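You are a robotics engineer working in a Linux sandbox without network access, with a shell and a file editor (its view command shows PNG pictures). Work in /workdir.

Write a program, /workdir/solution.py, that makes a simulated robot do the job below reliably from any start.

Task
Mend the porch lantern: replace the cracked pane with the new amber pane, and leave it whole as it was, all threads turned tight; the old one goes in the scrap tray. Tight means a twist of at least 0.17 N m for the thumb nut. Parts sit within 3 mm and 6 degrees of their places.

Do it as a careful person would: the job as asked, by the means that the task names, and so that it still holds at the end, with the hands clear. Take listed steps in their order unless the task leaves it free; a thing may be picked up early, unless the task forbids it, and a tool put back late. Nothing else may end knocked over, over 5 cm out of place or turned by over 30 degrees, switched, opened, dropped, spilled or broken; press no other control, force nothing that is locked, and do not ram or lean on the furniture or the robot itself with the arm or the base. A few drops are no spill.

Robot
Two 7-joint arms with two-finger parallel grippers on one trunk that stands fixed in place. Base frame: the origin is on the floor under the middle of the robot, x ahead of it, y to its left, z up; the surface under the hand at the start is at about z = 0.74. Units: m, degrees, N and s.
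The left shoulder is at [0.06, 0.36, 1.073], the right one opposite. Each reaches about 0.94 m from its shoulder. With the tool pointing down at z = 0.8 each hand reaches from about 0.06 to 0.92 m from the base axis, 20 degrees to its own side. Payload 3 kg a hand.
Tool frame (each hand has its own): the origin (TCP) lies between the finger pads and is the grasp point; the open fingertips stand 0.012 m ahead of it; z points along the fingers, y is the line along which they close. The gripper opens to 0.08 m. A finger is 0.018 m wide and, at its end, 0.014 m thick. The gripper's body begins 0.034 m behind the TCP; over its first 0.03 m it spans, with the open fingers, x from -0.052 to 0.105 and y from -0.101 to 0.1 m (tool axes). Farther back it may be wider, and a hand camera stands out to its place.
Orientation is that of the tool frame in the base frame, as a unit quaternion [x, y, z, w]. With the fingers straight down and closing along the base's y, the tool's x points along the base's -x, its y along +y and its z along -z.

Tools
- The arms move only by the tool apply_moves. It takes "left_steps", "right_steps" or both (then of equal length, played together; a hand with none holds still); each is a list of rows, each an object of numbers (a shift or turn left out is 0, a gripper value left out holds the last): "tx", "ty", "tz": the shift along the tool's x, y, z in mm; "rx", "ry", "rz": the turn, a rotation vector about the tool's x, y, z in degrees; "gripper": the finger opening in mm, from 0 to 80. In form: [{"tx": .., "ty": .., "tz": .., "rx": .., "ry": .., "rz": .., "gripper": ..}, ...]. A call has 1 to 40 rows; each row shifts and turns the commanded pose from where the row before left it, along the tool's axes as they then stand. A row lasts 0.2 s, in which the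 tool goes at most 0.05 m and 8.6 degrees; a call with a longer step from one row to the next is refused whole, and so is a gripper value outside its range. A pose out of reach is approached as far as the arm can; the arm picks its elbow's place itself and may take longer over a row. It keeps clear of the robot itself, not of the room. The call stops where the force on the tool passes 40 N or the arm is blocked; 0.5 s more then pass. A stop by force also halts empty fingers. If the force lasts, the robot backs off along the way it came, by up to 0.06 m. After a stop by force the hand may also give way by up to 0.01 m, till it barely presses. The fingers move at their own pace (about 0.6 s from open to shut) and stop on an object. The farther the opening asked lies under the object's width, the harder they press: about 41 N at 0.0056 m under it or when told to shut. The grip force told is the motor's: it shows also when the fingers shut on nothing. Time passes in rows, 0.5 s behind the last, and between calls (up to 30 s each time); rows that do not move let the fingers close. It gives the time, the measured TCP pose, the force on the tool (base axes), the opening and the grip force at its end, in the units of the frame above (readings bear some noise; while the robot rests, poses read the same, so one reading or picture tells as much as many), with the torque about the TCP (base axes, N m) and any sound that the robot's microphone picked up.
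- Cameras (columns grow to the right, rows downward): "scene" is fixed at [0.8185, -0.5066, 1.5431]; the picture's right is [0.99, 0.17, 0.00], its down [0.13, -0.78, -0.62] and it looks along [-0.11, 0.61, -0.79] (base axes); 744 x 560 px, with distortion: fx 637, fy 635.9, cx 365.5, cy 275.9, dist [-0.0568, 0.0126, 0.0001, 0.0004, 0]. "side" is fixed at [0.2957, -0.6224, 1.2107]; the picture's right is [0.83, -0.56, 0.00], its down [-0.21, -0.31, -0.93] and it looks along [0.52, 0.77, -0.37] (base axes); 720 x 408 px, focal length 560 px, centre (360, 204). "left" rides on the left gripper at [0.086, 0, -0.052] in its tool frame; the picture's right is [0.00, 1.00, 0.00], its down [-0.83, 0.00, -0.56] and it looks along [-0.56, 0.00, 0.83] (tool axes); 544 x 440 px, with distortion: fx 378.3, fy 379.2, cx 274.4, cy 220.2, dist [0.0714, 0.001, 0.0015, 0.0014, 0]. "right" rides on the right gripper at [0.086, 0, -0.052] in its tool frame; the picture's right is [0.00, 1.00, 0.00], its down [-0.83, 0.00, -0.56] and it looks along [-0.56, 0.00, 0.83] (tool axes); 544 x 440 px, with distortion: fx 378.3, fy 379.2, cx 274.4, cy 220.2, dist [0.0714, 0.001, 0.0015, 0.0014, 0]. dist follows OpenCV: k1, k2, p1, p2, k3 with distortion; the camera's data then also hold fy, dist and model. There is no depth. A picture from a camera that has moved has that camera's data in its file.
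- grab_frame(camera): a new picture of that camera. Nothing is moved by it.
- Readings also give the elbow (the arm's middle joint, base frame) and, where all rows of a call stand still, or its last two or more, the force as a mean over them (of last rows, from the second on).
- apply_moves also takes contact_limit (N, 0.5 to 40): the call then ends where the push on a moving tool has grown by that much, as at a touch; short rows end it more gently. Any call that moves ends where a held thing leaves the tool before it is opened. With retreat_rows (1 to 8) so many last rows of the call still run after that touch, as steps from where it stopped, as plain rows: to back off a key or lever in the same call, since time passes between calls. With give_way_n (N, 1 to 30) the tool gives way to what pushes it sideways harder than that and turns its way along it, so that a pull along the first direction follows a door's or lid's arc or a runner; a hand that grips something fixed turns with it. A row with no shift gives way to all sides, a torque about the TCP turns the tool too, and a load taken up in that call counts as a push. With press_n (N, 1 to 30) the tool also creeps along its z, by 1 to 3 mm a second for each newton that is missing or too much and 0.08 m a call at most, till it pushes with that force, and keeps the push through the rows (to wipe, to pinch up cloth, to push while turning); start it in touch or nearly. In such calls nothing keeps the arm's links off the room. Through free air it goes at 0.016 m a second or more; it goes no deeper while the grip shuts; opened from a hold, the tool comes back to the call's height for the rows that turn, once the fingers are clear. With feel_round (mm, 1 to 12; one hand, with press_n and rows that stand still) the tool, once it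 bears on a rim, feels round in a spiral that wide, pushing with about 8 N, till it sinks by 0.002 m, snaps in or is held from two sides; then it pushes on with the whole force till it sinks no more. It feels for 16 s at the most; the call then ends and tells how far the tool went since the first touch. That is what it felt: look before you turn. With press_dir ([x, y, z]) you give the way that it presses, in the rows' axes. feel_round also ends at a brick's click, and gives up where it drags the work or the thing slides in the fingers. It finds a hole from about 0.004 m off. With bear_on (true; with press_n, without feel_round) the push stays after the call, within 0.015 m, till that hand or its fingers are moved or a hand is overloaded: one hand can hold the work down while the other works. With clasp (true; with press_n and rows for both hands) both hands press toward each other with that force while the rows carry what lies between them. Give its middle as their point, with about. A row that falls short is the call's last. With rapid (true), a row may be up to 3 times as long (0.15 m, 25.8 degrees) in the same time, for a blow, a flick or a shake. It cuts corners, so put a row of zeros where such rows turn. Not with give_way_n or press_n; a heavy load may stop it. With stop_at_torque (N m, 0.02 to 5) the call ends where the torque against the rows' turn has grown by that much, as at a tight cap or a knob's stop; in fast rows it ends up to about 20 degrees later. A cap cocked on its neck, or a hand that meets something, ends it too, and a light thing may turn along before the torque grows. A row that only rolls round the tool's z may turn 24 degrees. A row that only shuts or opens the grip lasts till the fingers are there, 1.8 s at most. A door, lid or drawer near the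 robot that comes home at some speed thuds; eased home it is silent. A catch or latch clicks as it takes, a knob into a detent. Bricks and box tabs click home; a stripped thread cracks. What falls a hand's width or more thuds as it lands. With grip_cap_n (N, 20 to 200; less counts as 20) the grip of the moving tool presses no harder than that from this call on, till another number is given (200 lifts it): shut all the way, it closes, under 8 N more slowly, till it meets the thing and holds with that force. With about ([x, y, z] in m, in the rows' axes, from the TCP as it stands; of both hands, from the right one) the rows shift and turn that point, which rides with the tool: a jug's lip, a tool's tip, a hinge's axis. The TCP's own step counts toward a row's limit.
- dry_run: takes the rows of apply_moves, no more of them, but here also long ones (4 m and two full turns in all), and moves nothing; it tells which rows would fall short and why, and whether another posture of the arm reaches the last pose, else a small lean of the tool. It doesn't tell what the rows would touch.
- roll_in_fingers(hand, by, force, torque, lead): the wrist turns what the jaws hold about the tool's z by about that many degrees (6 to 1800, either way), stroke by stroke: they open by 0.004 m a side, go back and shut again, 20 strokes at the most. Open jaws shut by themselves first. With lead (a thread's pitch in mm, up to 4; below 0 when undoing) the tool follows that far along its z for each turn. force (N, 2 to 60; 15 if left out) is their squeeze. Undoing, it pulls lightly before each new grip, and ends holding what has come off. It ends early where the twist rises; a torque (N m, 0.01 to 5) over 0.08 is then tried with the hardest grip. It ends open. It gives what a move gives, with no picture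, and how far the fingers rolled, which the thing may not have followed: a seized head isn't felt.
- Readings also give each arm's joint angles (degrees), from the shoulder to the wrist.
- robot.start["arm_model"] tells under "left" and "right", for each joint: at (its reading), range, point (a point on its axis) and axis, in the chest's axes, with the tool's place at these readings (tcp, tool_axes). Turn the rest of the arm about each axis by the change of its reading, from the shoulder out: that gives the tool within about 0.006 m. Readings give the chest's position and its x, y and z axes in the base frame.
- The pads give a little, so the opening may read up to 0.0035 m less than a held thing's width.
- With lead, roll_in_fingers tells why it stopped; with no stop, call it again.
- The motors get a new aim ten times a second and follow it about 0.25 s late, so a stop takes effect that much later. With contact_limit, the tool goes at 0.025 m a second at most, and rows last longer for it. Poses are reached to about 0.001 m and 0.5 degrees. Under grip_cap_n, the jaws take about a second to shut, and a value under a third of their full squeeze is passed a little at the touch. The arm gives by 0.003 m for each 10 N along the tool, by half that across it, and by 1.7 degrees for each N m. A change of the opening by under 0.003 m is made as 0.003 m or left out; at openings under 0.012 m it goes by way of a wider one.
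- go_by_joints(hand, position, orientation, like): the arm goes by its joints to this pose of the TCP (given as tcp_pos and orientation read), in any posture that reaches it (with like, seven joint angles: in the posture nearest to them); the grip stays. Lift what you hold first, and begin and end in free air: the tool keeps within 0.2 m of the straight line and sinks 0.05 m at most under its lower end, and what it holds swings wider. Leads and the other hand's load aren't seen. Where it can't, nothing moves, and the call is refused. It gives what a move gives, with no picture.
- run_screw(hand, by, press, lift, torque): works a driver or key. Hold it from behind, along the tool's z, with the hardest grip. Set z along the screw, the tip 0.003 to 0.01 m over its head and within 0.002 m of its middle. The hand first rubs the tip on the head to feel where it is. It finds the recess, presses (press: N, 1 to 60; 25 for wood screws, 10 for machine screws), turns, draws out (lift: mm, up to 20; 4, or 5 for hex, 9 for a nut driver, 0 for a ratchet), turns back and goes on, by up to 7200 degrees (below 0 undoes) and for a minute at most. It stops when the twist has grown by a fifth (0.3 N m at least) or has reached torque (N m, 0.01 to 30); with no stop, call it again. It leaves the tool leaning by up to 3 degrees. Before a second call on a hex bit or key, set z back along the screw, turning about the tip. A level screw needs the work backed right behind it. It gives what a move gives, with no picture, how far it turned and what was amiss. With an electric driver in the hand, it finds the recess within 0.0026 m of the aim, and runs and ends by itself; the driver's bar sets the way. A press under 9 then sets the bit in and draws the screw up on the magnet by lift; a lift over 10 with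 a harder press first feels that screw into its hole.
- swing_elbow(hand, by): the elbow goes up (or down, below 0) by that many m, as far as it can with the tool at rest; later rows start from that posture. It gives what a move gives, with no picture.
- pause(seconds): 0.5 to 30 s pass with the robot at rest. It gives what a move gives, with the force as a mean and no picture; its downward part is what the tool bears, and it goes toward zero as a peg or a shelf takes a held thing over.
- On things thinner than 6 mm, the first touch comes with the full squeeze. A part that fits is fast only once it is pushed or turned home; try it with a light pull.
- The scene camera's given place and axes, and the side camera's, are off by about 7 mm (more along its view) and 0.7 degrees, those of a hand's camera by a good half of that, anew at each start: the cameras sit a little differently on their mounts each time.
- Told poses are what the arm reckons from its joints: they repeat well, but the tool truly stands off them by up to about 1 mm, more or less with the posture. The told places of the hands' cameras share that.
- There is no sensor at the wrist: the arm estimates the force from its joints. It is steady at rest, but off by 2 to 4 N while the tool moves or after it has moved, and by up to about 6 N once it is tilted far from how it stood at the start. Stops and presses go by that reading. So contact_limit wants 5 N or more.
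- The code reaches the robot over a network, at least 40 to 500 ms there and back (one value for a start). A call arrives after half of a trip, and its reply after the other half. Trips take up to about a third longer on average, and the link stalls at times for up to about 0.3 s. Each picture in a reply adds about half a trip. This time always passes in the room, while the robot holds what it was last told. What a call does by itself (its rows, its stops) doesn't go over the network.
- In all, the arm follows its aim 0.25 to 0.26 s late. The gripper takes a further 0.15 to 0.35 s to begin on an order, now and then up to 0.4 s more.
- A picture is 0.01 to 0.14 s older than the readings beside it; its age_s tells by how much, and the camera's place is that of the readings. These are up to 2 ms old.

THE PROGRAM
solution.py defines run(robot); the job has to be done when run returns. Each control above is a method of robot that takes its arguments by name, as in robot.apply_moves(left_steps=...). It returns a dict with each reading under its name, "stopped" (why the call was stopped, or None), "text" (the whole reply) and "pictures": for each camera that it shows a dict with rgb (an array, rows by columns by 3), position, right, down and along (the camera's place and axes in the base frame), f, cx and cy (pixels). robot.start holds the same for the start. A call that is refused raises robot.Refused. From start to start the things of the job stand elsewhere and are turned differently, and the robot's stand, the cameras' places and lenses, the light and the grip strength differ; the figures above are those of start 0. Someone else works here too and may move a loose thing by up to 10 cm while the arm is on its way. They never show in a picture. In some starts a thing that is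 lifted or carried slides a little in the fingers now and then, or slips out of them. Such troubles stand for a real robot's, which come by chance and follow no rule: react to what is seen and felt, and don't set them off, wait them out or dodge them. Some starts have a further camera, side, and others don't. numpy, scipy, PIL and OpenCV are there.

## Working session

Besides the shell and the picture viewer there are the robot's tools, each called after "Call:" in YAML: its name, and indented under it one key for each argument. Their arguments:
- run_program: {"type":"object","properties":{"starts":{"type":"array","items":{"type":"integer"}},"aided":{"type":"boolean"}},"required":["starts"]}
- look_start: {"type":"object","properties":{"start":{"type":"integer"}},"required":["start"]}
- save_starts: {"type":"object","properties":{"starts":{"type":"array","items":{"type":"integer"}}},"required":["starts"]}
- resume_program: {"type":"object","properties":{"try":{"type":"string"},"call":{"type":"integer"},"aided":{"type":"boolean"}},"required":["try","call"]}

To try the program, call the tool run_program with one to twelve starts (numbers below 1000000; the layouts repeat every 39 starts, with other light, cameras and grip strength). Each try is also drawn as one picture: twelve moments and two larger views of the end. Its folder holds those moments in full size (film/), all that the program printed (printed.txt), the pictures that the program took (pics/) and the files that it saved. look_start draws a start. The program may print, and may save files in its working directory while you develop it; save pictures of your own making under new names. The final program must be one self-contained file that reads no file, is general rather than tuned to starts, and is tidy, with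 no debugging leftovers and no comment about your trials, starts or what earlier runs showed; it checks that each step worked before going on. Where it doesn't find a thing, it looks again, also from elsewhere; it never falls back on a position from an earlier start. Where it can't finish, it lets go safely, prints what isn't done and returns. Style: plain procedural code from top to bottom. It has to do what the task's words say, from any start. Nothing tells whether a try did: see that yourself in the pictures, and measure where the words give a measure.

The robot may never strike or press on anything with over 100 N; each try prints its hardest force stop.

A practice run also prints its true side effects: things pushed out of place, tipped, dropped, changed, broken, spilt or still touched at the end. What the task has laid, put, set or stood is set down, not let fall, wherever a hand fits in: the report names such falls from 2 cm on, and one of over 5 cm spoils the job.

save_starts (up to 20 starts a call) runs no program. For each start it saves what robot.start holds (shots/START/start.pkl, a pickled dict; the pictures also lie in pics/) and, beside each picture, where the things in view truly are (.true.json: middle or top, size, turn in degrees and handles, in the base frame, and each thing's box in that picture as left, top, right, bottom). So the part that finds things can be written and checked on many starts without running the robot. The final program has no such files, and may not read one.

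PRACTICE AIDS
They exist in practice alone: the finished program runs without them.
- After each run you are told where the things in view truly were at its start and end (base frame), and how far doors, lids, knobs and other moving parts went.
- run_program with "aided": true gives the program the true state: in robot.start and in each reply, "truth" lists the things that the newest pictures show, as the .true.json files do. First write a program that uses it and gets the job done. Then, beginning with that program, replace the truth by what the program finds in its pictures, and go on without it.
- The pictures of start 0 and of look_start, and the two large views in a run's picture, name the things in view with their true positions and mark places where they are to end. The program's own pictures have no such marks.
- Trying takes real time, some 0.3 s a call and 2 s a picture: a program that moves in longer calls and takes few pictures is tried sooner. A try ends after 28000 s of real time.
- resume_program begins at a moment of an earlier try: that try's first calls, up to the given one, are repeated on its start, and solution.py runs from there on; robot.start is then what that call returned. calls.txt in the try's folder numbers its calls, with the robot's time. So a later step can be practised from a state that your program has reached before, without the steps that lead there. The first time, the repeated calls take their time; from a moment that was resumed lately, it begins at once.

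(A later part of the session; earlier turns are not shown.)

Call:
run_program:
  starts: [2,4,5,7,8,9,10,11]
  aided: true

```text
start 2: the program ran to its end; ended at 886 s after 628 calls; force stops 0; side effects: none; picture: runs/015_start2/film.png
truly, at the start (base frame, m): amber pane middle [0.672, 0.105, 0.807], turned 5.0 degrees; amber pane middle [0.778, -0.101, 0.817], turned 0.0 degrees; amber pane middle [0.778, -0.009, 0.817], turned -180.0 degrees; lantern roof middle [0.778, -0.055, 0.905], turned -90.0 degrees; thumb nut middle [0.732, -0.009, 0.889], turned -90.0 degrees; thumb nut middle [0.824, -0.101, 0.889], turned -90.0 degrees; cracked pane middle [0.732, -0.055, 0.817], turned -90.0 degrees; scrap tray top [0.808, -0.29, 0.744], turned -90.0 degrees; pane stand middle [0.672, 0.108, 0.755], turned 5.0 degrees; scrap tray middle [0.808, -0.29, 0.752], turned -90.0 degrees
truly, at the end (base frame, m): amber pane middle [0.732, -0.055, 0.817], turned -90.0 degrees; amber pane middle [0.777, -0.101, 0.817], turned 0.0 degrees; lantern roof middle [0.777, -0.055, 0.905], turned -90.0 degrees; thumb nut middle [0.732, -0.009, 0.889], turned -89.0 degrees; thumb nut middle [0.823, -0.101, 0.889], turned -89.0 degrees; cracked pane middle [0.825, -0.29, 0.745], turned -90.0 degrees; scrap tray top [0.808, -0.29, 0.744], turned -90.0 degrees; star knob middle [0.67, 0.445, 0.752], turned 90.0 degrees
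DONE 885.5

start 4: the program ran to its end; ended at 896 s after 571 calls; force stops 2, the hardest at 46 N; side effects: lantern frame tipped; lantern frame on the floor; lantern pane0 on the floor; lantern pane2 on the floor; lantern pane3 on the floor; lantern cracked on the floor; picture: runs/015_start4/film.png
truly, at the start (base frame, m): amber pane middle [0.705, 0.167, 0.807], turned 18.0 degrees; amber pane middle [0.728, -0.001, 0.817], turned 0.0 degrees; amber pane middle [0.728, 0.091, 0.817], turned -180.0 degrees; lantern roof middle [0.728, 0.045, 0.905], turned -90.0 degrees; thumb nut middle [0.682, 0.091, 0.889], turned -90.0 degrees; thumb nut middle [0.774, -0.001, 0.889], turned -90.0 degrees; cracked pane middle [0.682, 0.045, 0.817], turned -90.0 degrees; scrap tray top [0.758, -0.19, 0.744], turned -90.0 degrees; aluminum fence middle [0.748, 0.417, 0.766], turned 0.0 degrees; pine blank middle [0.748, 0.333, 0.749], turned 0.0 degrees; pane stand middle [0.704, 0.17, 0.755], turned 18.0 degrees; stop peg middle [0.708, 0.468, 0.767], turned -90.0 degrees; peg holder middle [0.748, 0.44, 0.75], turned -90.0 degrees; stop peg middle [0.788, 0.468, 0.767], turned -90.0 degrees; lantern frame middle [0.728, 0.045, 0.815], turned -90.0 degrees; star knob middle [0.62, 0.545, 0.752], turned 90.0 degrees
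truly, at the end (base frame, m): amber pane middle [0.249, 0.573, 0.001], turned -90.0 degrees; amber pane middle [-0.034, 0.503, 0.107], turned 65.0 degrees; lantern roof middle [-0.115, 0.537, 0.065], turned -24.0 degrees; thumb nut middle [0.384, -0.276, 0.751], turned -127.0 degrees; thumb nut middle [-0.081, 0.571, 0.11], turned -109.0 degrees; cracked pane middle [-0.054, 0.461, 0.059], turned 49.0 degrees; scrap tray top [0.758, -0.19, 0.744], turned -90.0 degrees; scrap tray middle [0.758, -0.19, 0.752], turned -90.0 degrees
Not done: Traceback (most recent call last):
  File "solution.py", line 518, in run
    mend()
    ~~~~^^
  File "solution.py", line 507, in mend
    fetch_nut(nut_places[corner])
    ~~~~~~~~~^^^^^^^^^^^^^^^^^^^^
  File "solution.py", line 292, in fetch_nut
    raise Failed("a nut could not be picked up")
<run_path>.Failed: a nut could not be picked up

DONE 895.6

start 5: the program ran to its end; ended at 861 s after 570 calls; force stops 0; side effects: lantern frame was pushed out of place; picture: runs/015_start5/film.png
truly, at the start (base frame, m): amber pane middle [0.755, 0.154, 0.807], turned 2.0 degrees; amber pane middle [0.678, -0.001, 0.817], turned 0.0 degrees; amber pane middle [0.678, 0.091, 0.817], turned -180.0 degrees; lantern roof middle [0.678, 0.045, 0.905], turned -90.0 degrees; thumb nut middle [0.632, 0.091, 0.889], turned -90.0 degrees; thumb nut middle [0.724, -0.001, 0.889], turned -90.0 degrees; cracked pane middle [0.632, 0.045, 0.817], turned -90.0 degrees; scrap tray top [0.708, -0.19, 0.744], turned -90.0 degrees; scrap tray middle [0.708, -0.19, 0.752], turned -90.0 degrees; lantern frame middle [0.678, 0.045, 0.815], turned -90.0 degrees
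truly, at the end (base frame, m): amber pane middle [0.451, 0.064, 0.817], turned 21.0 degrees; amber pane middle [0.479, 0.123, 0.817], turned 111.0 degrees; amber pane middle [0.419, 0.15, 0.817], turned -159.0 degrees; amber pane middle [0.392, 0.09, 0.817], turned -69.0 degrees; lantern roof middle [0.513, 0.247, 0.767], turned -48.0 degrees; thumb nut middle [0.409, 0.047, 0.889], turned 61.0 degrees; thumb nut middle [0.575, 0.229, 0.751], turned -100.0 degrees; cracked pane middle [0.726, -0.19, 0.745], turned -90.0 degrees; scrap tray top [0.708, -0.19, 0.744], turned -90.0 degrees; lantern frame middle [0.435, 0.107, 0.815], turned 21.0 degrees; pine blank middle [0.698, 0.333, 0.749], turned 0.0 degrees; aluminum fence middle [0.698, 0.417, 0.766], turned 0.0 degrees; stop peg middle [0.658, 0.468, 0.767], turned -90.0 degrees; pane stand middle [0.755, 0.156, 0.755], turned 2.0 degrees; peg holder middle [0.698, 0.44, 0.75], turned -90.0 degrees; star knob middle [0.57, 0.545, 0.752], turned 90.0 degrees
Not done: Traceback (most recent call last):
  File "solution.py", line 518, in run
    mend()
    ~~~~^^
  File "solution.py", line 511, in mend
    move_lantern(carrier, home)
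    ~~~~~~~~~~~~^^^^^^^^^^^^^^^
  File "solution.py", line 234, in move_lantern
    raise Failed("the lantern could not be moved")
<run_path>.Failed: the lantern could not be moved

DONE 860.6

start 7: the program ran to its end; ended at 877 s after 598 calls; force stops 0; side effects: none; picture: runs/015_start7/film.png
truly, at the start (base frame, m): amber pane middle [0.766, 0.242, 0.807], turned 3.0 degrees; amber pane middle [0.678, -0.001, 0.817], turned 0.0 degrees; amber pane middle [0.724, 0.045, 0.817], turned 90.0 degrees; amber pane middle [0.678, 0.091, 0.817], turned -180.0 degrees; lantern roof middle [0.678, 0.045, 0.905], turned -90.0 degrees; thumb nut middle [0.632, 0.091, 0.889], turned -90.0 degrees; thumb nut middle [0.724, -0.001, 0.889], turned -90.0 degrees; cracked pane middle [0.632, 0.045, 0.817], turned -90.0 degrees; scrap tray top [0.708, -0.19, 0.744], turned -90.0 degrees; scrap tray middle [0.708, -0.19, 0.752], turned -90.0 degrees; lantern frame middle [0.678, 0.045, 0.815], turned -90.0 degrees; lantern leaflet middle [0.917, -0.053, 0.873], turned -86.0 degrees; aluminum fence middle [0.698, 0.417, 0.766], turned 0.0 degrees; pine blank middle [0.698, 0.333, 0.749], turned 0.0 degrees; stop peg middle [0.658, 0.468, 0.767], turned -90.0 degrees
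truly, at the end (base frame, m): amber pane middle [0.632, 0.045, 0.817], turned -90.0 degrees; amber pane middle [0.724, 0.045, 0.817], turned 90.0 degrees; amber pane middle [0.678, 0.091, 0.817], turned 180.0 degrees; lantern roof middle [0.677, 0.046, 0.905], turned -90.0 degrees; thumb nut middle [0.632, 0.091, 0.889], turned -79.0 degrees; thumb nut middle [0.723, -0.001, 0.889], turned -93.0 degrees; cracked pane middle [0.726, -0.19, 0.745], turned -90.0 degrees; scrap tray top [0.708, -0.19, 0.744], turned -90.0 degrees; aluminum fence middle [0.698, 0.417, 0.766], turned 0.0 degrees
DONE 876.7

start 8: the program ran to its end; ended at 971 s after 596 calls; force stops 0; side effects: none; picture: runs/015_start8/film.png
truly, at the start (base frame, m): amber pane middle [0.652, 0.191, 0.807], turned -16.0 degrees; amber pane middle [0.678, -0.051, 0.817], turned 0.0 degrees; amber pane middle [0.678, 0.041, 0.817], turned -180.0 degrees; lantern roof middle [0.678, -0.005, 0.905], turned -90.0 degrees; thumb nut middle [0.632, 0.041, 0.889], turned -90.0 degrees; thumb nut middle [0.724, -0.051, 0.889], turned -90.0 degrees; cracked pane middle [0.632, -0.005, 0.817], turned -90.0 degrees; scrap tray top [0.708, -0.24, 0.744], turned -90.0 degrees; pane stand middle [0.653, 0.194, 0.755], turned -16.0 degrees; scrap tray middle [0.708, -0.24, 0.752], turned -90.0 degrees; lantern frame middle [0.678, -0.005, 0.815], turned -90.0 degrees; pine blank middle [0.698, 0.283, 0.749], turned 0.0 degrees; aluminum fence middle [0.698, 0.367, 0.766], turned 0.0 degrees; stop peg middle [0.658, 0.418, 0.767], turned -90.0 degrees; peg holder middle [0.698, 0.39, 0.75], turned -90.0 degrees; stop peg middle [0.738, 0.418, 0.767], turned -90.0 degrees
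truly, at the end (base frame, m): amber pane middle [0.634, -0.005, 0.817], turned -90.0 degrees; amber pane middle [0.679, -0.051, 0.817], turned 0.0 degrees; lantern roof middle [0.679, -0.005, 0.905], turned -90.0 degrees; thumb nut middle [0.634, 0.041, 0.889], turned -122.0 degrees; thumb nut middle [0.725, -0.051, 0.889], turned 76.0 degrees; cracked pane middle [0.725, -0.241, 0.745], turned -90.0 degrees; scrap tray top [0.708, -0.24, 0.744], turned -90.0 degrees; star knob middle [0.57, 0.495, 0.752], turned 90.0 degrees; stop peg middle [0.658, 0.418, 0.767], turned -90.0 degrees; aluminum fence middle [0.698, 0.367, 0.766], turned 0.0 degrees
DONE 970.7

start 9: the program ran to its end; ended at 874 s after 582 calls; force stops 0; side effects: none; picture: runs/015_start9/film.png
truly, at the start (base frame, m): amber pane middle [0.727, 0.18, 0.807], turned 26.0 degrees; amber pane middle [0.678, -0.001, 0.817], turned 0.0 degrees; amber pane middle [0.678, 0.091, 0.817], turned -180.0 degrees; lantern roof middle [0.678, 0.045, 0.905], turned -90.0 degrees; thumb nut middle [0.632, 0.091, 0.889], turned -90.0 degrees; thumb nut middle [0.724, -0.001, 0.889], turned -90.0 degrees; cracked pane middle [0.632, 0.045, 0.817], turned -90.0 degrees; scrap tray top [0.708, -0.19, 0.744], turned -90.0 degrees; scrap tray middle [0.708, -0.19, 0.752], turned -90.0 degrees; pine blank middle [0.698, 0.333, 0.749], turned 0.0 degrees; pane stand middle [0.725, 0.182, 0.755], turned 26.0 degrees; aluminum fence middle [0.698, 0.417, 0.766], turned 0.0 degrees; lantern frame middle [0.678, 0.045, 0.815], turned -90.0 degrees; stop peg middle [0.658, 0.468, 0.767], turned -90.0 degrees; peg holder middle [0.698, 0.44, 0.75], turned -90.0 degrees; stop peg middle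 [0.738, 0.468, 0.767], turned -90.0 degrees
truly, at the end (base frame, m): amber pane middle [0.632, 0.044, 0.817], turned -90.0 degrees; amber pane middle [0.677, -0.003, 0.817], turned 0.0 degrees; lantern roof middle [0.677, 0.044, 0.905], turned -90.0 degrees; thumb nut middle [0.631, 0.089, 0.889], turned -99.0 degrees; thumb nut middle [0.724, -0.002, 0.889], turned -62.0 degrees; cracked pane middle [0.725, -0.191, 0.745], turned -90.0 degrees; scrap tray top [0.708, -0.19, 0.744], turned -90.0 degrees; star knob middle [0.57, 0.545, 0.752], turned 90.0 degrees; stop peg middle [0.658, 0.468, 0.767], turned -90.0 degrees; aluminum fence middle [0.698, 0.417, 0.766], turned 0.0 degrees
DONE 873.5

start 10: the program ran to its end; ended at 852 s after 559 calls; force stops 0; side effects: none; picture: runs/015_start10/film.png
truly, at the start (base frame, m): amber pane middle [0.828, 0.26, 0.807], turned 1.0 degrees; amber pane middle [0.778, 0.049, 0.817], turned 0.0 degrees; amber pane middle [0.778, 0.141, 0.817], turned -180.0 degrees; lantern roof middle [0.778, 0.095, 0.905], turned -90.0 degrees; thumb nut middle [0.732, 0.141, 0.889], turned -90.0 degrees; thumb nut middle [0.824, 0.049, 0.889], turned -90.0 degrees; cracked pane middle [0.732, 0.095, 0.817], turned -90.0 degrees; scrap tray top [0.808, -0.14, 0.744], turned -90.0 degrees; scrap tray middle [0.808, -0.14, 0.752], turned -90.0 degrees
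truly, at the end (base frame, m): amber pane middle [0.733, 0.095, 0.817], turned -90.0 degrees; amber pane middle [0.778, 0.049, 0.817], turned 0.0 degrees; amber pane middle [0.779, 0.141, 0.817], turned 180.0 degrees; lantern roof middle [0.778, 0.095, 0.905], turned -90.0 degrees; thumb nut middle [0.733, 0.141, 0.889], turned -81.0 degrees; thumb nut middle [0.825, 0.049, 0.889], turned 14.0 degrees; cracked pane middle [0.826, -0.139, 0.745], turned -90.0 degrees; scrap tray top [0.808, -0.14, 0.744], turned -90.0 degrees
DONE 852.2

start 11: the program ran to its end; ended at 840 s after 549 calls; force stops 9, the hardest at 62 N; side effects: lantern frame was pushed out of place; picture: runs/015_start11/film.png
truly, at the start (base frame, m): amber pane middle [0.801, 0.171, 0.807], turned -28.0 degrees; amber pane middle [0.678, -0.001, 0.817], turned 0.0 degrees; amber pane middle [0.678, 0.091, 0.817], turned -180.0 degrees; lantern roof middle [0.678, 0.045, 0.905], turned -90.0 degrees; thumb nut middle [0.632, 0.091, 0.889], turned -90.0 degrees; thumb nut middle [0.724, -0.001, 0.889], turned -90.0 degrees; cracked pane middle [0.632, 0.045, 0.817], turned -90.0 degrees; scrap tray top [0.708, -0.19, 0.744], turned -90.0 degrees; aluminum fence middle [0.698, 0.417, 0.766], turned 0.0 degrees; pine blank middle [0.698, 0.333, 0.749], turned 0.0 degrees; stop peg middle [0.658, 0.468, 0.767], turned -90.0 degrees; peg holder middle [0.698, 0.44, 0.75], turned -90.0 degrees; stop peg middle [0.738, 0.468, 0.767], turned -90.0 degrees; pane stand middle [0.802, 0.173, 0.755], turned -28.0 degrees; lantern frame middle [0.678, 0.045, 0.815], turned -90.0 degrees; star knob middle [0.57, 0.545, 0.752], turned 90.0 degrees
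truly, at the end (base frame, m): amber pane middle [0.342, -0.034, 0.741], turned -116.0 degrees; amber pane middle [0.509, -0.155, 0.817], turned 2.0 degrees; lantern roof middle [0.508, -0.109, 0.905], turned -87.0 degrees; thumb nut middle [0.46, -0.065, 0.889], turned -88.0 degrees; thumb nut middle [0.458, -0.185, 0.747], turned -67.0 degrees; cracked pane middle [0.461, -0.111, 0.817], turned -88.0 degrees; scrap tray top [0.708, -0.19, 0.744], turned -90.0 degrees; lantern frame middle [0.508, -0.109, 0.815], turned -88.0 degrees; scrap tray middle [0.708, -0.19, 0.752], turned -90.0 degrees
Not done: Traceback (most recent call last):
  File "solution.py", line 518, in run
    mend()
    ~~~~^^
  File "solution.py", line 507, in mend
    fetch_nut(nut_places[corner])
    ~~~~~~~~~^^^^^^^^^^^^^^^^^^^^
  File "solution.py", line 292, in fetch_nut
    raise Failed("a nut could not be picked up")
<run_path>.Failed: a nut could not be picked up

DONE 840.1
```

```bash
cd /workdir; cat runs/015_start2/log.txt | cut -c1-190 | grep -v "changed by as much"
```

```text
lantern t36 p[0.5577, -0.0497, 0.9229] y-0 Fz-7.1 w0.0327 | roof d[-0.7, -0.3, -10.9] y-90 t1 
lantern t51 p[0.5577, -0.0502, 0.9232] y0 Fz-7.5 w0.0327 | roof d[0.3, 0.2, -10.2] y-90 t0 
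nut [0.512, -0.004, 0.889] 0
loose t116 p[0.5126, -0.0034, 0.9014] y-158 Fz7.0 w0.0228 | roof d[45.4, -46.6, 3.6] y-90 t0 
u0 t124 p[0.5121, -0.0023, 0.9025] y59 Fz3.1 w0.0217 | nut d[-0.1, -0.7, -12.5] y-100 t0 | roof d[45.9, -46.7, 2.5] y-89 t0 
u1 t133 p[0.5117, -0.0043, 0.9027] y59 Fz1.5 w0.0228 | nut d[0.3, 0.3, -11.7] y-172 t0 | roof d[47.3, -44.7, 2.3] y-89 t0 
u2 t142 p[0.5129, -0.0051, 0.9035] y59 Fz2.7 w0.0217 | nut d[1.1, 1.1, -11.5] y125 t0 | roof d[47.1, -44.9, 1.5] y-89 t0 
u3 t152 p[0.5124, -0.0025, 0.9036] y59 Fz3.7 w0.0228 | nut d[-0.4, -0.5, -11.6] y51 t0 | roof d[45.6, -46.5, 1.4] y-89 t0 
u4 t162 p[0.5117, -0.005, 0.904] y59 Fz2.1 w0.022 | nut d[0.3, 0.0, -11.0] y-17 t0 | roof d[47.3, -45.0, 1.0] y-89 t0 
u5 t172 p[0.5118, -0.0032, 0.9038] y59 Fz2.6 w0.0217 | nut d[-0.8, -0.8, -9.8] y-100 t0 | roof d[46.2, -45.8, 1.2] y-89 t0 
u6 t182 p[0.5119, -0.0048, 0.9049] y59 Fz1.4 w0.0228 | nut d[0.1, 0.8, -9.9] y-172 t0 | roof d[47.1, -44.2, 0.1] y-89 t0 
u7 t191 p[0.5125, -0.0036, 0.9032] y58 Fz-0.8 w0.0217 | nut d[-0.5, -0.4, -8.2] y127 t1 | roof d[46.5, -45.4, 1.8] y-89 t0 
u8 t200 p[0.5128, -0.0035, 0.9035] y58 Fz0.6 w0.0228 | nut d[-0.8, -0.5, -8.5] y56 t0 | roof d[46.2, -45.5, 1.5] y-89 t0 
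u9 t211 p[0.5124, -0.0036, 0.9034] y58 Fz-0.5 w0.0217 | nut d[-0.4, -0.4, -8.4] y-9 t0 | roof d[46.6, -45.4, 1.6] y-89 t0 
nut up t216 p[0.5118, -0.0042, 0.9193] y58 Fz-1.7 w0.0217 | nut d[0.2, -0.8, -8.3] y-9 t0 | roof d[47.2, -44.8, -14.3] y-89 t0 
nut [0.606, -0.094, 0.889] 0
loose t250 p[0.6063, -0.0941, 0.9018] y-158 Fz7.3 w0.0228 | roof d[-47.3, 45.1, 3.2] y-89 t0 
u0 t258 p[0.6058, -0.0938, 0.9018] y59 Fz0.6 w0.0217 | nut d[-0.8, -1.2, -11.8] y-99 t0 | roof d[-46.8, 43.8, 3.2] y-89 t0 
u1 t267 p[0.6063, -0.0937, 0.9028] y59 Fz1.8 w0.0228 | nut d[-0.3, -0.3, -11.8] y-172 t0 | roof d[-47.3, 44.7, 2.2] y-88 t0 
u2 t279 p[0.606, -0.0938, 0.9035] y58 Fz-1.2 w0.0217 | nut d[0.0, -0.2, -11.5] y125 t0 | roof d[-47.0, 44.8, 1.5] y-88 t0 
u3 t288 p[0.6072, -0.0931, 0.9046] y59 Fz0.7 w0.0228 | nut d[-0.2, 0.1, -12.6] y53 t0 | roof d[-48.2, 44.1, 0.4] y-87 t0 
u4 t297 p[0.606, -0.0946, 0.9042] y59 Fz0.9 w0.0217 | nut d[0.0, -0.4, -11.2] y-11 t0 | roof d[-47.0, 44.6, 0.8] y-88 t0 
u5 t307 p[0.6058, -0.0944, 0.9038] y59 Fz2.8 w0.0228 | nut d[-0.8, -0.6, -9.8] y-83 t0 | roof d[-47.8, 44.4, 1.2] y-88 t0 
u6 t317 p[0.606, -0.0944, 0.9044] y58 Fz1.8 w0.0224 | nut d[0.0, -0.6, -9.4] y-154 t0 | roof d[-48.0, 44.4, 0.6] y-88 t0 
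u7 t327 p[0.6061, -0.0927, 0.9034] y59 Fz-1.2 w0.0217 | nut d[-1.1, -1.3, -8.4] y126 t1 | roof d[-48.1, 43.7, 1.6] y-88 t0 
u8 t336 p[0.6067, -0.0935, 0.9032] y58 Fz-0.2 w0.0228 | nut d[-0.7, -0.5, -8.2] y54 t1 | roof d[-48.7, 44.5, 1.8] y-88 t0 
u9 t345 p[0.6068, -0.0937, 0.9038] y59 Fz0.2 w0.0224 | nut d[0.2, -0.3, -7.8] y1 t0 | roof d[-48.8, 44.7, 1.2] y-88 t0 
nut up t350 p[0.6059, -0.0939, 0.9195] y59 Fz-1.7 w0.0217 | nut d[0.1, -0.1, -8.5] y-11 t1 | roof d[-48.9, 41.9, -14.5] y-85 t0 
roof up t374 p[0.5568, -0.0522, 0.935] y5 Fz-2.4 w0.0327 | roof d[-0.8, 0.2, -10.0] y-85 t0 
roof over t384 p[0.5289, 0.1997, 0.8052] y5 Fz-2.6 w0.0327 | roof d[-0.9, -0.7, -10.2] y-85 t0 
tray [0.808, -0.29, 0.752]
old gripped t415 p[0.5105, -0.056, 0.8595] y95 Fz1.0 w0.0023 | pane d[-0.5, 0.0, -42.5] y-85 t0 
old out t420 p[0.51, -0.056, 1.0358] y95 Fz-0.7 w0.0023 | pane d[0.0, 0.0, -41.8] y-85 t0 | frame d[47.0, 4.0, -220.8] y-85 t0 
old held t422 p[0.5629, -0.2562, 1.0344] y90 Fz-1.3 w0.0023 | pane d[-0.9, 0.2, -42.4] y-90 t0 
tray [0.808, -0.29, 0.752]
lay t437 p[0.7976, -0.2904, 0.7877] y90 Fz0.5 w0.0703 | pane d[27.4, 0.4, -42.7] y-90 t90 
lay t439 p[0.7932, -0.2897, 0.7719] y90 Fz0.3 w0.0703 | pane d[31.8, -0.3, -26.9] y-90 t90 
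laid t446 p[0.7455, -0.29, 0.9672] y-0 Fz-0.2 w0.0703 | pane d[79.5, 0.0, -222.2] y-90 t90 | tray d[62.5, 0.0, -215.2] y-90 t0 
new pane [0.672, 0.105, 0.807] 5.0
new pane [0.672, 0.105, 0.807] 5.0
new gripped t467 p[0.6721, 0.1033, 0.8448] y5 Fz0.9 w0.0027 | pane d[-0.1, 1.7, -37.8] y5 t3 
new up t469 p[0.6716, 0.0994, 0.9048] y5 Fz-0.9 w0.0027 | pane d[0.4, 1.6, -37.8] y5 t3 | stand d[0.4, 8.6, -149.8] y5 t0 
new held t474 p[0.4283, -0.0507, 1.0401] y-85 Fz-1.6 w0.0027 | pane d[-0.3, -1.3, -37.1] y-85 t0 
insert 0 6.2 5.9 stuck False t496 p[0.5112, -0.0556, 0.9606] y-85 Fz-0.4 w0.0027 | pane d[-0.2, -0.4, -37.6] y-85 t1 | frame d[44.8, 3.6, -145.6] y-85 t0 
in t500 p[0.5112, -0.056, 0.8594] y-85 Fz-0.7 w0.0027 | pane d[-0.2, -1.0, -37.4] y-85 t0 | frame d[44.8, 4.0, -44.4] y-85 t0 
glazed t507 p[0.5532, -0.0518, 0.9996] y0 Fz-0.9 w0.0243 | pane d[-42.2, -4.2, -182.6] y-85 t0 
roof held t523 p[0.557, -0.0537, 0.9599] y-0 Fz-1.9 w0.0331 | roof d[0.0, -0.3, -10.9] y-90 t0 
roof on t531 p[0.557, -0.053, 0.9162] y5 Fz0.7 w0.0331 | roof d[0.0, 0.0, -11.2] y-85 t0 | frame d[0.0, 0.0, -101.2] y-85 t0 
nut [0.488, -0.251, 0.747] 0
nut [0.488, -0.251, 0.747] 0
nut gripped 0.0217 0.0217 t556 p[0.4879, -0.2511, 0.7547] y45 Fz-0.6 w0.0217 | nut d[0.1, 0.1, -7.7] y-67 t0 
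nut held t564 p[0.5298, -0.0111, 0.9599] y-0 Fz0.0 w0.0217 | nut d[0.2, 0.1, -7.9] y-113 t1 
nut on t568 p[0.5067, -0.0116, 0.9023] y58 Fz0.0 w0.0217 | nut d[0.3, -0.4, -7.3] y-55 t0 
   STOP 570.1 row 3 (left hand): the torque grew by the amount asked
s0 t570 p[0.5066, -0.0115, 0.9022] y8 Fz-0.2 w0.0217 | nut d[0.4, -0.5, -7.2] y-104 t0 | roof d[50.4, -42.5, 2.8] y-85 t0 
slow False t583 p[0.5071, -0.0113, 0.9009] y-32 Fz5.1 w0.0217 | nut d[-0.1, -0.7, -5.9] y170 t0 | roof d[49.9, -41.7, 4.1] y-84 t0 
s1 t594 p[0.5069, -0.0114, 0.9005] y-230 Fz2.4 w0.0217 | nut d[-0.9, -0.6, -6.5] y-118 t0 | roof d[50.1, -41.6, 4.5] y-84 t0 
s2 t605 p[0.5071, -0.0111, 0.9007] y-231 Fz1.8 w0.0228 | nut d[-0.1, 0.1, -7.7] y-46 t0 | roof d[49.9, -42.9, 4.3] y-85 t0 
s3 t618 p[0.5073, -0.0102, 0.9001] y-231 Fz3.2 w0.0217 | nut d[-0.3, -0.8, -8.1] y18 t0 | roof d[49.7, -42.8, 4.9] y-85 t0 
s4 t629 p[0.5062, -0.0124, 0.9007] y-231 Fz2.1 w0.0228 | nut d[-1.2, 0.4, -9.7] y90 t0 | roof d[47.8, -42.6, 4.3] y-87 t0 
s5 t640 p[0.5061, -0.0117, 0.9005] y-231 Fz2.9 w0.0217 | nut d[-0.1, -0.3, -9.5] y153 t0 | roof d[48.9, -44.3, 4.5] y-87 t0 
s6 t651 p[0.507, -0.0112, 0.9005] y-230 Fz3.3 w0.0228 | nut d[0.0, -0.8, -10.5] y-135 t0 | roof d[48.0, -45.8, 4.5] y-87 t0 
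s7 t662 p[0.5062, -0.0111, 0.9008] y-231 Fz6.5 w0.0217 | nut d[-0.2, -0.9, -11.8] y-72 t0 | roof d[47.8, -44.9, 4.2] y-87 t0 
   STOP 671.2 row 2 (left hand): the torque grew by the amount asked
s8 t671 p[0.5066, -0.0121, 0.9015] y34 Fz-0.4 w0.0217 | nut d[0.4, 0.1, -12.5] y-78 t0 | roof d[45.4, -46.9, 3.5] y-90 t0 
   STOP 681.1 row 16 (left hand): the torque grew by the amount asked
slow True t681 p[0.5063, -0.0118, 0.9008] y15 Fz-0.3 w0.0217 | nut d[0.7, -0.2, -11.8] y-97 t0 | roof d[39.7, -52.2, 4.2] y-98 t0 
nut [0.558, -0.25, 0.747] 0
nut [0.558, -0.25, 0.747] 0
nut gripped 0.0217 0.0217 t706 p[0.5576, -0.2507, 0.7548] y45 Fz0.0 w0.0217 | nut d[0.4, 0.7, -7.8] y-67 t0 
nut held t715 p[0.6074, -0.1158, 0.9594] y0 Fz-0.3 w0.0217 | nut d[0.6, -0.2, -7.4] y-112 t1 
nut on t725 p[0.5851, -0.1161, 0.9026] y58 Fz1.1 w0.0217 | nut d[-0.1, 0.1, -7.6] y-55 t0 
s0 t729 p[0.5842, -0.1163, 0.9021] y-230 Fz1.7 w0.0217 | nut d[-0.2, 0.3, -8.1] y17 t0 | roof d[-39.2, 52.3, 2.9] y-99 t0 
s1 t739 p[0.5848, -0.116, 0.9015] y-231 Fz0.9 w0.0228 | nut d[0.2, -1.0, -8.5] y90 t0 | roof d[-38.8, 51.0, 3.5] y-98 t0 
s2 t750 p[0.5848, -0.1163, 0.9007] y-231 Fz2.6 w0.0217 | nut d[0.2, -0.7, -7.7] y152 t0 | roof d[-38.8, 51.3, 4.3] y-98 t0 
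s3 t763 p[0.5844, -0.1164, 0.8999] y-231 Fz3.3 w0.0228 | nut d[-0.4, -0.6, -7.9] y-135 t0 | roof d[-39.4, 51.4, 5.1] y-98 t0 
s4 t775 p[0.5843, -0.1164, 0.9007] y-231 Fz2.3 w0.0217 | nut d[-0.3, -0.6, -9.7] y-72 t0 | roof d[-39.3, 51.4, 4.3] y-98 t0 
   STOP 786.7 row 11 (left hand): the torque grew by the amount asked
s5 t787 p[0.5842, -0.1161, 0.9011] y-195 Fz-0.3 w0.0228 | nut d[0.8, -0.9, -11.1] y36 t0 | roof d[-39.2, 51.1, 3.9] y-98 t0 
slow False t801 p[0.5852, -0.1163, 0.9006] y-32 Fz2.9 w0.0217 | nut d[-1.2, 0.3, -10.6] y-54 t0 | roof d[-40.2, 52.3, 4.4] y-98 t0 
s6 t811 p[0.5859, -0.1156, 0.9008] y-230 Fz3.8 w0.0217 | nut d[0.1, -1.4, -11.8] y18 t0 | roof d[-36.9, 51.6, 4.2] y-100 t0 
s7 t822 p[0.5844, -0.1162, 0.9007] y-230 Fz2.3 w0.0217 | nut d[-0.4, -0.8, -11.7] y109 t0 | roof d[54.6, -35.8, 4.3] y102 t0 
   STOP 833.3 row 12 (left hand): the torque grew by the amount asked
s8 t833 p[0.5857, -0.1168, 0.9007] y-231 Fz-0.2 w0.0217 | nut d[-0.7, -0.2, -11.7] y-161 t0 | roof d[29.3, 57.8, 4.3] y-162 t0 
   STOP 843.3 row 8 (left hand): the torque grew by the amount asked
slow True t843 p[0.5864, -0.1158, 0.9011] y37 Fz0.7 w0.0217 | nut d[-1.4, -1.2, -12.1] y-165 t0 | roof d[31.6, 54.8, 3.9] y-166 t0 
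lantern t874 p[0.7779, -0.0548, 0.9231] y38 Fz-6.8 w0.0331 | roof d[-0.9, -0.2, -11.1] y-90 t0 
```

```bash
cd /workdir; g(){ echo "=== $1"; cat runs/015_start$1/log.txt | sed -e 's/ Fz/ F/' | cut -c1-170 | grep -v "changed by as much" | head -$2; }; g 4 42; g 11 40
```

```text
=== 4
lantern t42 p[0.5076, 0.0147, 0.9227] y0 F-6.8 w0.0328 | roof d[0.4, 0.3, -10.7] y-90 t1 
nut [0.463, 0.062, 0.889] 0
loose t121 p[0.4627, 0.0616, 0.9017] y-158 F6.7 w0.0229 | roof d[46.3, -45.6, 3.3] y-90 t0 
u0 t131 p[0.4626, 0.0623, 0.9024] y59 F3.4 w0.0215 | nut d[-0.6, -0.3, -12.4] y-100 t0 | roof d[46.4, -45.3, 2.6] y-89 t0 
u1 t144 p[0.4629, 0.0616, 0.9033] y59 F2.8 w0.0229 | nut d[0.1, 0.4, -12.3] y-172 t0 | roof d[46.1, -45.6, 1.7] y-89 t0 
u2 t155 p[0.4634, 0.0627, 0.9035] y59 F4.3 w0.0215 | nut d[-0.4, -0.7, -11.5] y125 t0 | roof d[45.6, -45.7, 1.5] y-90 t0 
u3 t166 p[0.4629, 0.0622, 0.9035] y59 F2.7 w0.0229 | nut d[0.1, -0.2, -11.5] y53 t0 | roof d[46.1, -46.2, 1.5] y-89 t0 
   STOP 178.8 row 12 (left hand): the torque grew by the amount asked
u4 t179 p[0.4627, 0.0619, 0.9041] y27 F0.0 w0.0215 | nut d[0.3, 0.1, -11.1] y-41 t0 | roof d[46.3, -44.9, 0.9] y-90 t0 
u5 t189 p[0.4636, 0.0629, 0.9048] y59 F3.4 w0.0226 | nut d[-0.6, 0.1, -10.8] y-112 t0 | roof d[46.4, -45.9, 0.2] y-90 t0 
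u6 t201 p[0.4626, 0.0614, 0.9043] y59 F3.6 w0.0215 | nut d[0.4, 0.6, -9.3] y171 t0 | roof d[46.4, -44.4, 0.7] y-89 t0 
u7 t213 p[0.4632, 0.0625, 0.9039] y59 F0.4 w0.0229 | nut d[-0.2, 0.5, -8.9] y99 t0 | roof d[45.8, -45.5, 1.1] y-89 t0 
u8 t224 p[0.4634, 0.0624, 0.9038] y59 F0.9 w0.0223 | nut d[-0.4, 0.6, -8.8] y27 t0 | roof d[45.6, -45.4, 1.2] y-90 t0 
u9 t235 p[0.4635, 0.0621, 0.9033] y59 F0.3 w0.0226 | nut d[0.5, 0.9, -8.3] y-65 t0 | roof d[-5.5, 64.9, 1.7] y50 t0 
nut up t244 p[0.4628, 0.062, 0.9196] y59 F0.2 w0.0226 | nut d[0.2, 1.0, -8.6] y-65 t1 | roof d[-5.8, 65.0, -14.6] y50 t0 
nut [0.452, 0.192, 0.889] 0
loose t285 p[0.4526, 0.1904, 0.9106] y-158 F4.6 w0.0342 | roof d[5.4, 2.6, -5.6] y43 t0 
   STOP 291.4 row 2 (left hand): the torque grew by the amount asked
u0 t291 p[0.4537, 0.1917, 0.9112] y-228 F5.6 w0.0319 | nut d[63.3, 21.3, -22.2] y-20 t0 | roof d[3.3, -4.7, -6.2] y-21 t0 
   STOP 297.8 row 2 (left hand): the torque grew by the amount asked
u1 t298 p[0.4539, 0.1911, 0.9113] y-231 F3.5 w0.0319 | nut d[64.1, 18.9, -22.3] y-23 t0 | roof d[3.1, -4.1, -6.3] y-24 t0 
   STOP 304.1 row 2 (left hand): the torque grew by the amount asked
u2 t304 p[0.4541, 0.1913, 0.9114] y-230 F1.6 w0.0319 | nut d[64.9, 18.7, -22.4] y-23 t0 | roof d[3.9, -4.3, -6.4] y-25 t0 
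   STOP 310.5 row 2 (left hand): the torque grew by the amount asked
u3 t310 p[0.4541, 0.1909, 0.9111] y-230 F1.2 w0.0322 | nut d[64.9, 17.1, -22.1] y-25 t0 | roof d[2.9, -3.9, -6.1] y-27 t0 
   STOP 316.7 row 2 (left hand): the torque grew by the amount asked
u4 t317 p[0.454, 0.191, 0.911] y-230 F0.3 w0.0322 | nut d[66.0, 16.0, -22.0] y-26 t0 | roof d[4.0, -4.0, -6.0] y-27 t0 
   STOP 323.4 row 2 (left hand): the torque grew by the amount asked
u5 t323 p[0.4549, 0.1903, 0.9111] y-207 F-1.5 w0.0319 | nut d[55.1, 39.7, -22.1] y-3 t0 | roof d[5.1, -2.3, -6.1] y-5 t0 
   STOP 329.7 row 2 (left hand): the torque grew by the amount asked
u6 t330 p[0.4543, 0.1906, 0.9114] y-229 F0.4 w0.0319 | nut d[65.7, 15.4, -22.4] y-25 t0 | roof d[3.7, -4.6, -6.4] y-27 t0 
   STOP 336.1 row 2 (left hand): the torque grew by the amount asked
u7 t336 p[0.4541, 0.1905, 0.9114] y-231 F0.8 w0.0319 | nut d[66.9, 12.5, -22.4] y-27 t0 | roof d[3.9, -5.5, -6.4] y-29 t0 
   STOP 342.3 row 2 (left hand): the torque grew by the amount asked
u8 t342 p[0.4541, 0.1906, 0.9114] y-230 F1.3 w0.0319 | nut d[66.9, 11.4, -22.4] y-28 t0 | roof d[4.9, -5.6, -6.4] y-30 t0 
   STOP 348.6 row 2 (left hand): the torque grew by the amount asked
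u9 t349 p[0.4541, 0.1907, 0.9114] y-230 F1.7 w0.0319 | nut d[67.9, 11.3, -22.4] y-29 t0 | roof d[4.9, -5.7, -6.4] y-30 t0 
   STOP 354.7 row 1 (left hand): the force on the tool passed its limit at 46 N (the readings are from a
   STOP 359.0 row 1 (left hand): the force on the tool passed its limit at 42 N (the readings are from a
nut up t363 p[0.4525, 0.1915, 0.9225] y-230 F-7.9 w0.0316 | nut d[67.5, 12.5, -23.5] y-28 t0 | roof d[4.5, -5.5, -6.5] y-30 t0 
NUT LOST t372 p[0.5089, -0.185, 0.9115] y0 F-3.5 w0.0316 | nut d[-33.9, -59.0, -22.5] y-158 t0 
roof up t387 p[0.4451, 0.1281, 0.9358] y21 F-6.8 w0.0328 | roof d[0.9, -0.1, -10.8] y-159 t0 
=== 11
lantern t44 p[0.4579, 0.0144, 0.923] y0 F-6.4 w0.033 | roof d[0.1, -0.4, -11.0] y-90 t0 
nut [0.412, 0.06, 0.889] 0
loose t117 p[0.4127, 0.0603, 0.902] y-158 F8.4 w0.0227 | roof d[46.3, -46.3, 3.0] y-89 t0 
u0 t126 p[0.4112, 0.0595, 0.902] y59 F0.1 w0.0216 | nut d[-0.2, -0.5, -12.0] y-98 t0 | roof d[46.8, -45.5, 3.0] y-89 t0 
u1 t136 p[0.4115, 0.0598, 0.9023] y59 F0.0 w0.023 | nut d[0.5, 0.2, -11.3] y-170 t0 | roof d[46.5, -45.8, 2.7] y-89 t0 
u2 t146 p[0.4121, 0.0605, 0.9039] y59 F3.5 w0.0221 | nut d[-0.1, -0.5, -11.9] y121 t0 | roof d[46.9, -45.5, 1.1] y-89 t0 
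u3 t156 p[0.4126, 0.0598, 0.9034] y59 F0.4 w0.0227 | nut d[0.4, 0.2, -11.4] y48 t0 | roof d[46.4, -45.8, 1.6] y-89 t0 
u4 t167 p[0.4122, 0.0603, 0.9041] y58 F0.4 w0.0227 | nut d[-0.2, -0.3, -11.1] y-23 t0 | roof d[46.8, -45.3, 0.9] y-89 t0 
u5 t178 p[0.4119, 0.0606, 0.9044] y59 F2.1 w0.0216 | nut d[0.1, -0.6, -10.4] y-99 t0 | roof d[47.1, -45.6, 0.6] y-89 t0 
u6 t188 p[0.4117, 0.0594, 0.9043] y59 F2.9 w0.023 | nut d[0.3, -0.4, -9.3] y-171 t0 | roof d[47.3, -44.4, 0.7] y-89 t0 
u7 t199 p[0.4122, 0.0603, 0.9044] y59 F0.8 w0.0221 | nut d[-0.2, -0.3, -9.4] y119 t0 | roof d[46.8, -45.3, 0.6] y-89 t0 
u8 t209 p[0.4117, 0.06, 0.904] y58 F0.1 w0.0227 | nut d[0.3, 0.0, -9.0] y46 t0 | roof d[47.3, -45.0, 1.0] y-89 t0 
u9 t219 p[0.4126, 0.0596, 0.9037] y58 F-0.1 w0.0227 | nut d[0.4, 0.4, -8.7] y-23 t1 | roof d[46.4, -44.6, 1.3] y-89 t0 
nut up t224 p[0.4114, 0.06, 0.9191] y58 F-0.6 w0.0224 | nut d[-0.4, 0.0, -8.1] y-20 t0 | roof d[47.6, -45.0, -14.1] y-88 t0 
nut [0.506, -0.03, 0.889] 0
loose t261 p[0.5065, -0.0301, 0.9021] y-158 F8.3 w0.0227 | roof d[-47.5, 44.1, 2.9] y-89 t0 
u0 t271 p[0.5066, -0.029, 0.903] y59 F2.3 w0.0213 | nut d[-0.6, -1.0, -13.0] y-97 t0 | roof d[-47.6, 44.0, 2.0] y-89 t0 
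u1 t281 p[0.5062, -0.0302, 0.9028] y59 F3.0 w0.023 | nut d[-0.2, -0.8, -11.8] y-170 t0 | roof d[-47.2, 44.2, 2.2] y-89 t0 
u2 t292 p[0.5066, -0.0303, 0.9027] y59 F1.8 w0.0221 | nut d[-0.6, -0.7, -10.7] y120 t0 | roof d[-47.6, 44.3, 2.3] y-89 t0 
u3 t302 p[0.5063, -0.03, 0.9038] y59 F3.7 w0.0227 | nut d[-0.3, 0.0, -11.8] y48 t0 | roof d[-47.3, 44.0, 1.2] y-88 t0 
u4 t313 p[0.5075, -0.0298, 0.9041] y59 F2.6 w0.0227 | nut d[-0.5, -0.2, -11.1] y-23 t0 | roof d[-48.5, 43.8, 0.9] y-88 t0 
u5 t324 p[0.5063, -0.0287, 0.9051] y59 F3.6 w0.0216 | nut d[-0.3, -1.3, -11.1] y-98 t0 | roof d[-48.3, 42.7, -0.1] y-88 t0 
u6 t334 p[0.5064, -0.0308, 0.9043] y59 F2.3 w0.023 | nut d[-0.4, -0.2, -9.3] y-170 t0 | roof d[-49.4, 41.8, 0.7] y-86 t0 
u7 t346 p[0.5066, -0.0297, 0.9032] y58 F0.0 w0.0216 | nut d[-0.6, -1.3, -8.2] y124 t0 | roof d[-49.6, 41.7, 1.8] y-86 t0 
u8 t356 p[0.5068, -0.0296, 0.9037] y59 F1.0 w0.023 | nut d[-0.8, -0.4, -8.7] y52 t0 | roof d[-49.8, 41.6, 1.3] y-86 t0 
u9 t367 p[0.5059, -0.0305, 0.9029] y58 F-0.1 w0.0216 | nut d[0.1, 0.5, -7.9] y-11 t0 | roof d[-48.9, 42.5, 2.1] y-86 t0 
nut up t373 p[0.5055, -0.0298, 0.9193] y58 F-1.7 w0.0216 | nut d[-0.5, -1.2, -8.3] y-8 t0 | roof d[-49.5, 41.8, -14.3] y-86 t0 
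roof up t399 p[0.4555, 0.0125, 0.9363] y4 F-2.9 w0.033 | roof d[0.5, -0.5, -11.3] y-86 t0 
   STOP 400.5 row 1 (left hand): the held thing left the tool
roof over t400 p[0.4561, 0.0119, 0.9606] y4 F-0.1 w0.0 | roof d[-0.1, 0.1, -55.6] y-86 t0 
tray [0.708, -0.19, 0.752]
   STOP 430.4 row 3 (right hand): the force on the tool passed its limit at 40 N (the readings are from 
old gripped t430 p[0.41, 0.0111, 0.9156] y94 F1.8 w0.0238 | pane d[0.0, -2.1, -98.6] y-86 t0 
old out t436 p[0.4109, 0.0111, 1.0912] y94 F-0.3 w0.0241 | pane d[-0.9, -2.1, -274.2] y-86 t0 | frame d[45.1, 0.9, -276.2] y-86 t0 
old held t438 p[0.4598, -0.1921, 1.0349] y90 F0.1 w0.0241 | pane d[-49.8, 201.1, -217.9] y-86 t0 
tray [0.708, -0.19, 0.752]
lay t458 p[0.6975, -0.1905, 0.7882] y90 F-0.1 w0.0697 | pane d[-287.5, 199.5, 28.8] y-86 t0 
lay t460 p[0.6933, -0.1891, 0.7706] y90 F0.7 w0.0697 | pane d[-283.3, 198.1, 46.4] y-86 t0 
laid t468 p[0.6456, -0.1908, 0.9684] y-0 F-0.4 w0.0697 | pane d[-235.6, 199.8, -151.4] y-86 t0 | tray d[62.4, 0.8, -216.4] y-90 t0 
new pane [0.801, 0.171, 0.807] -28.0
```

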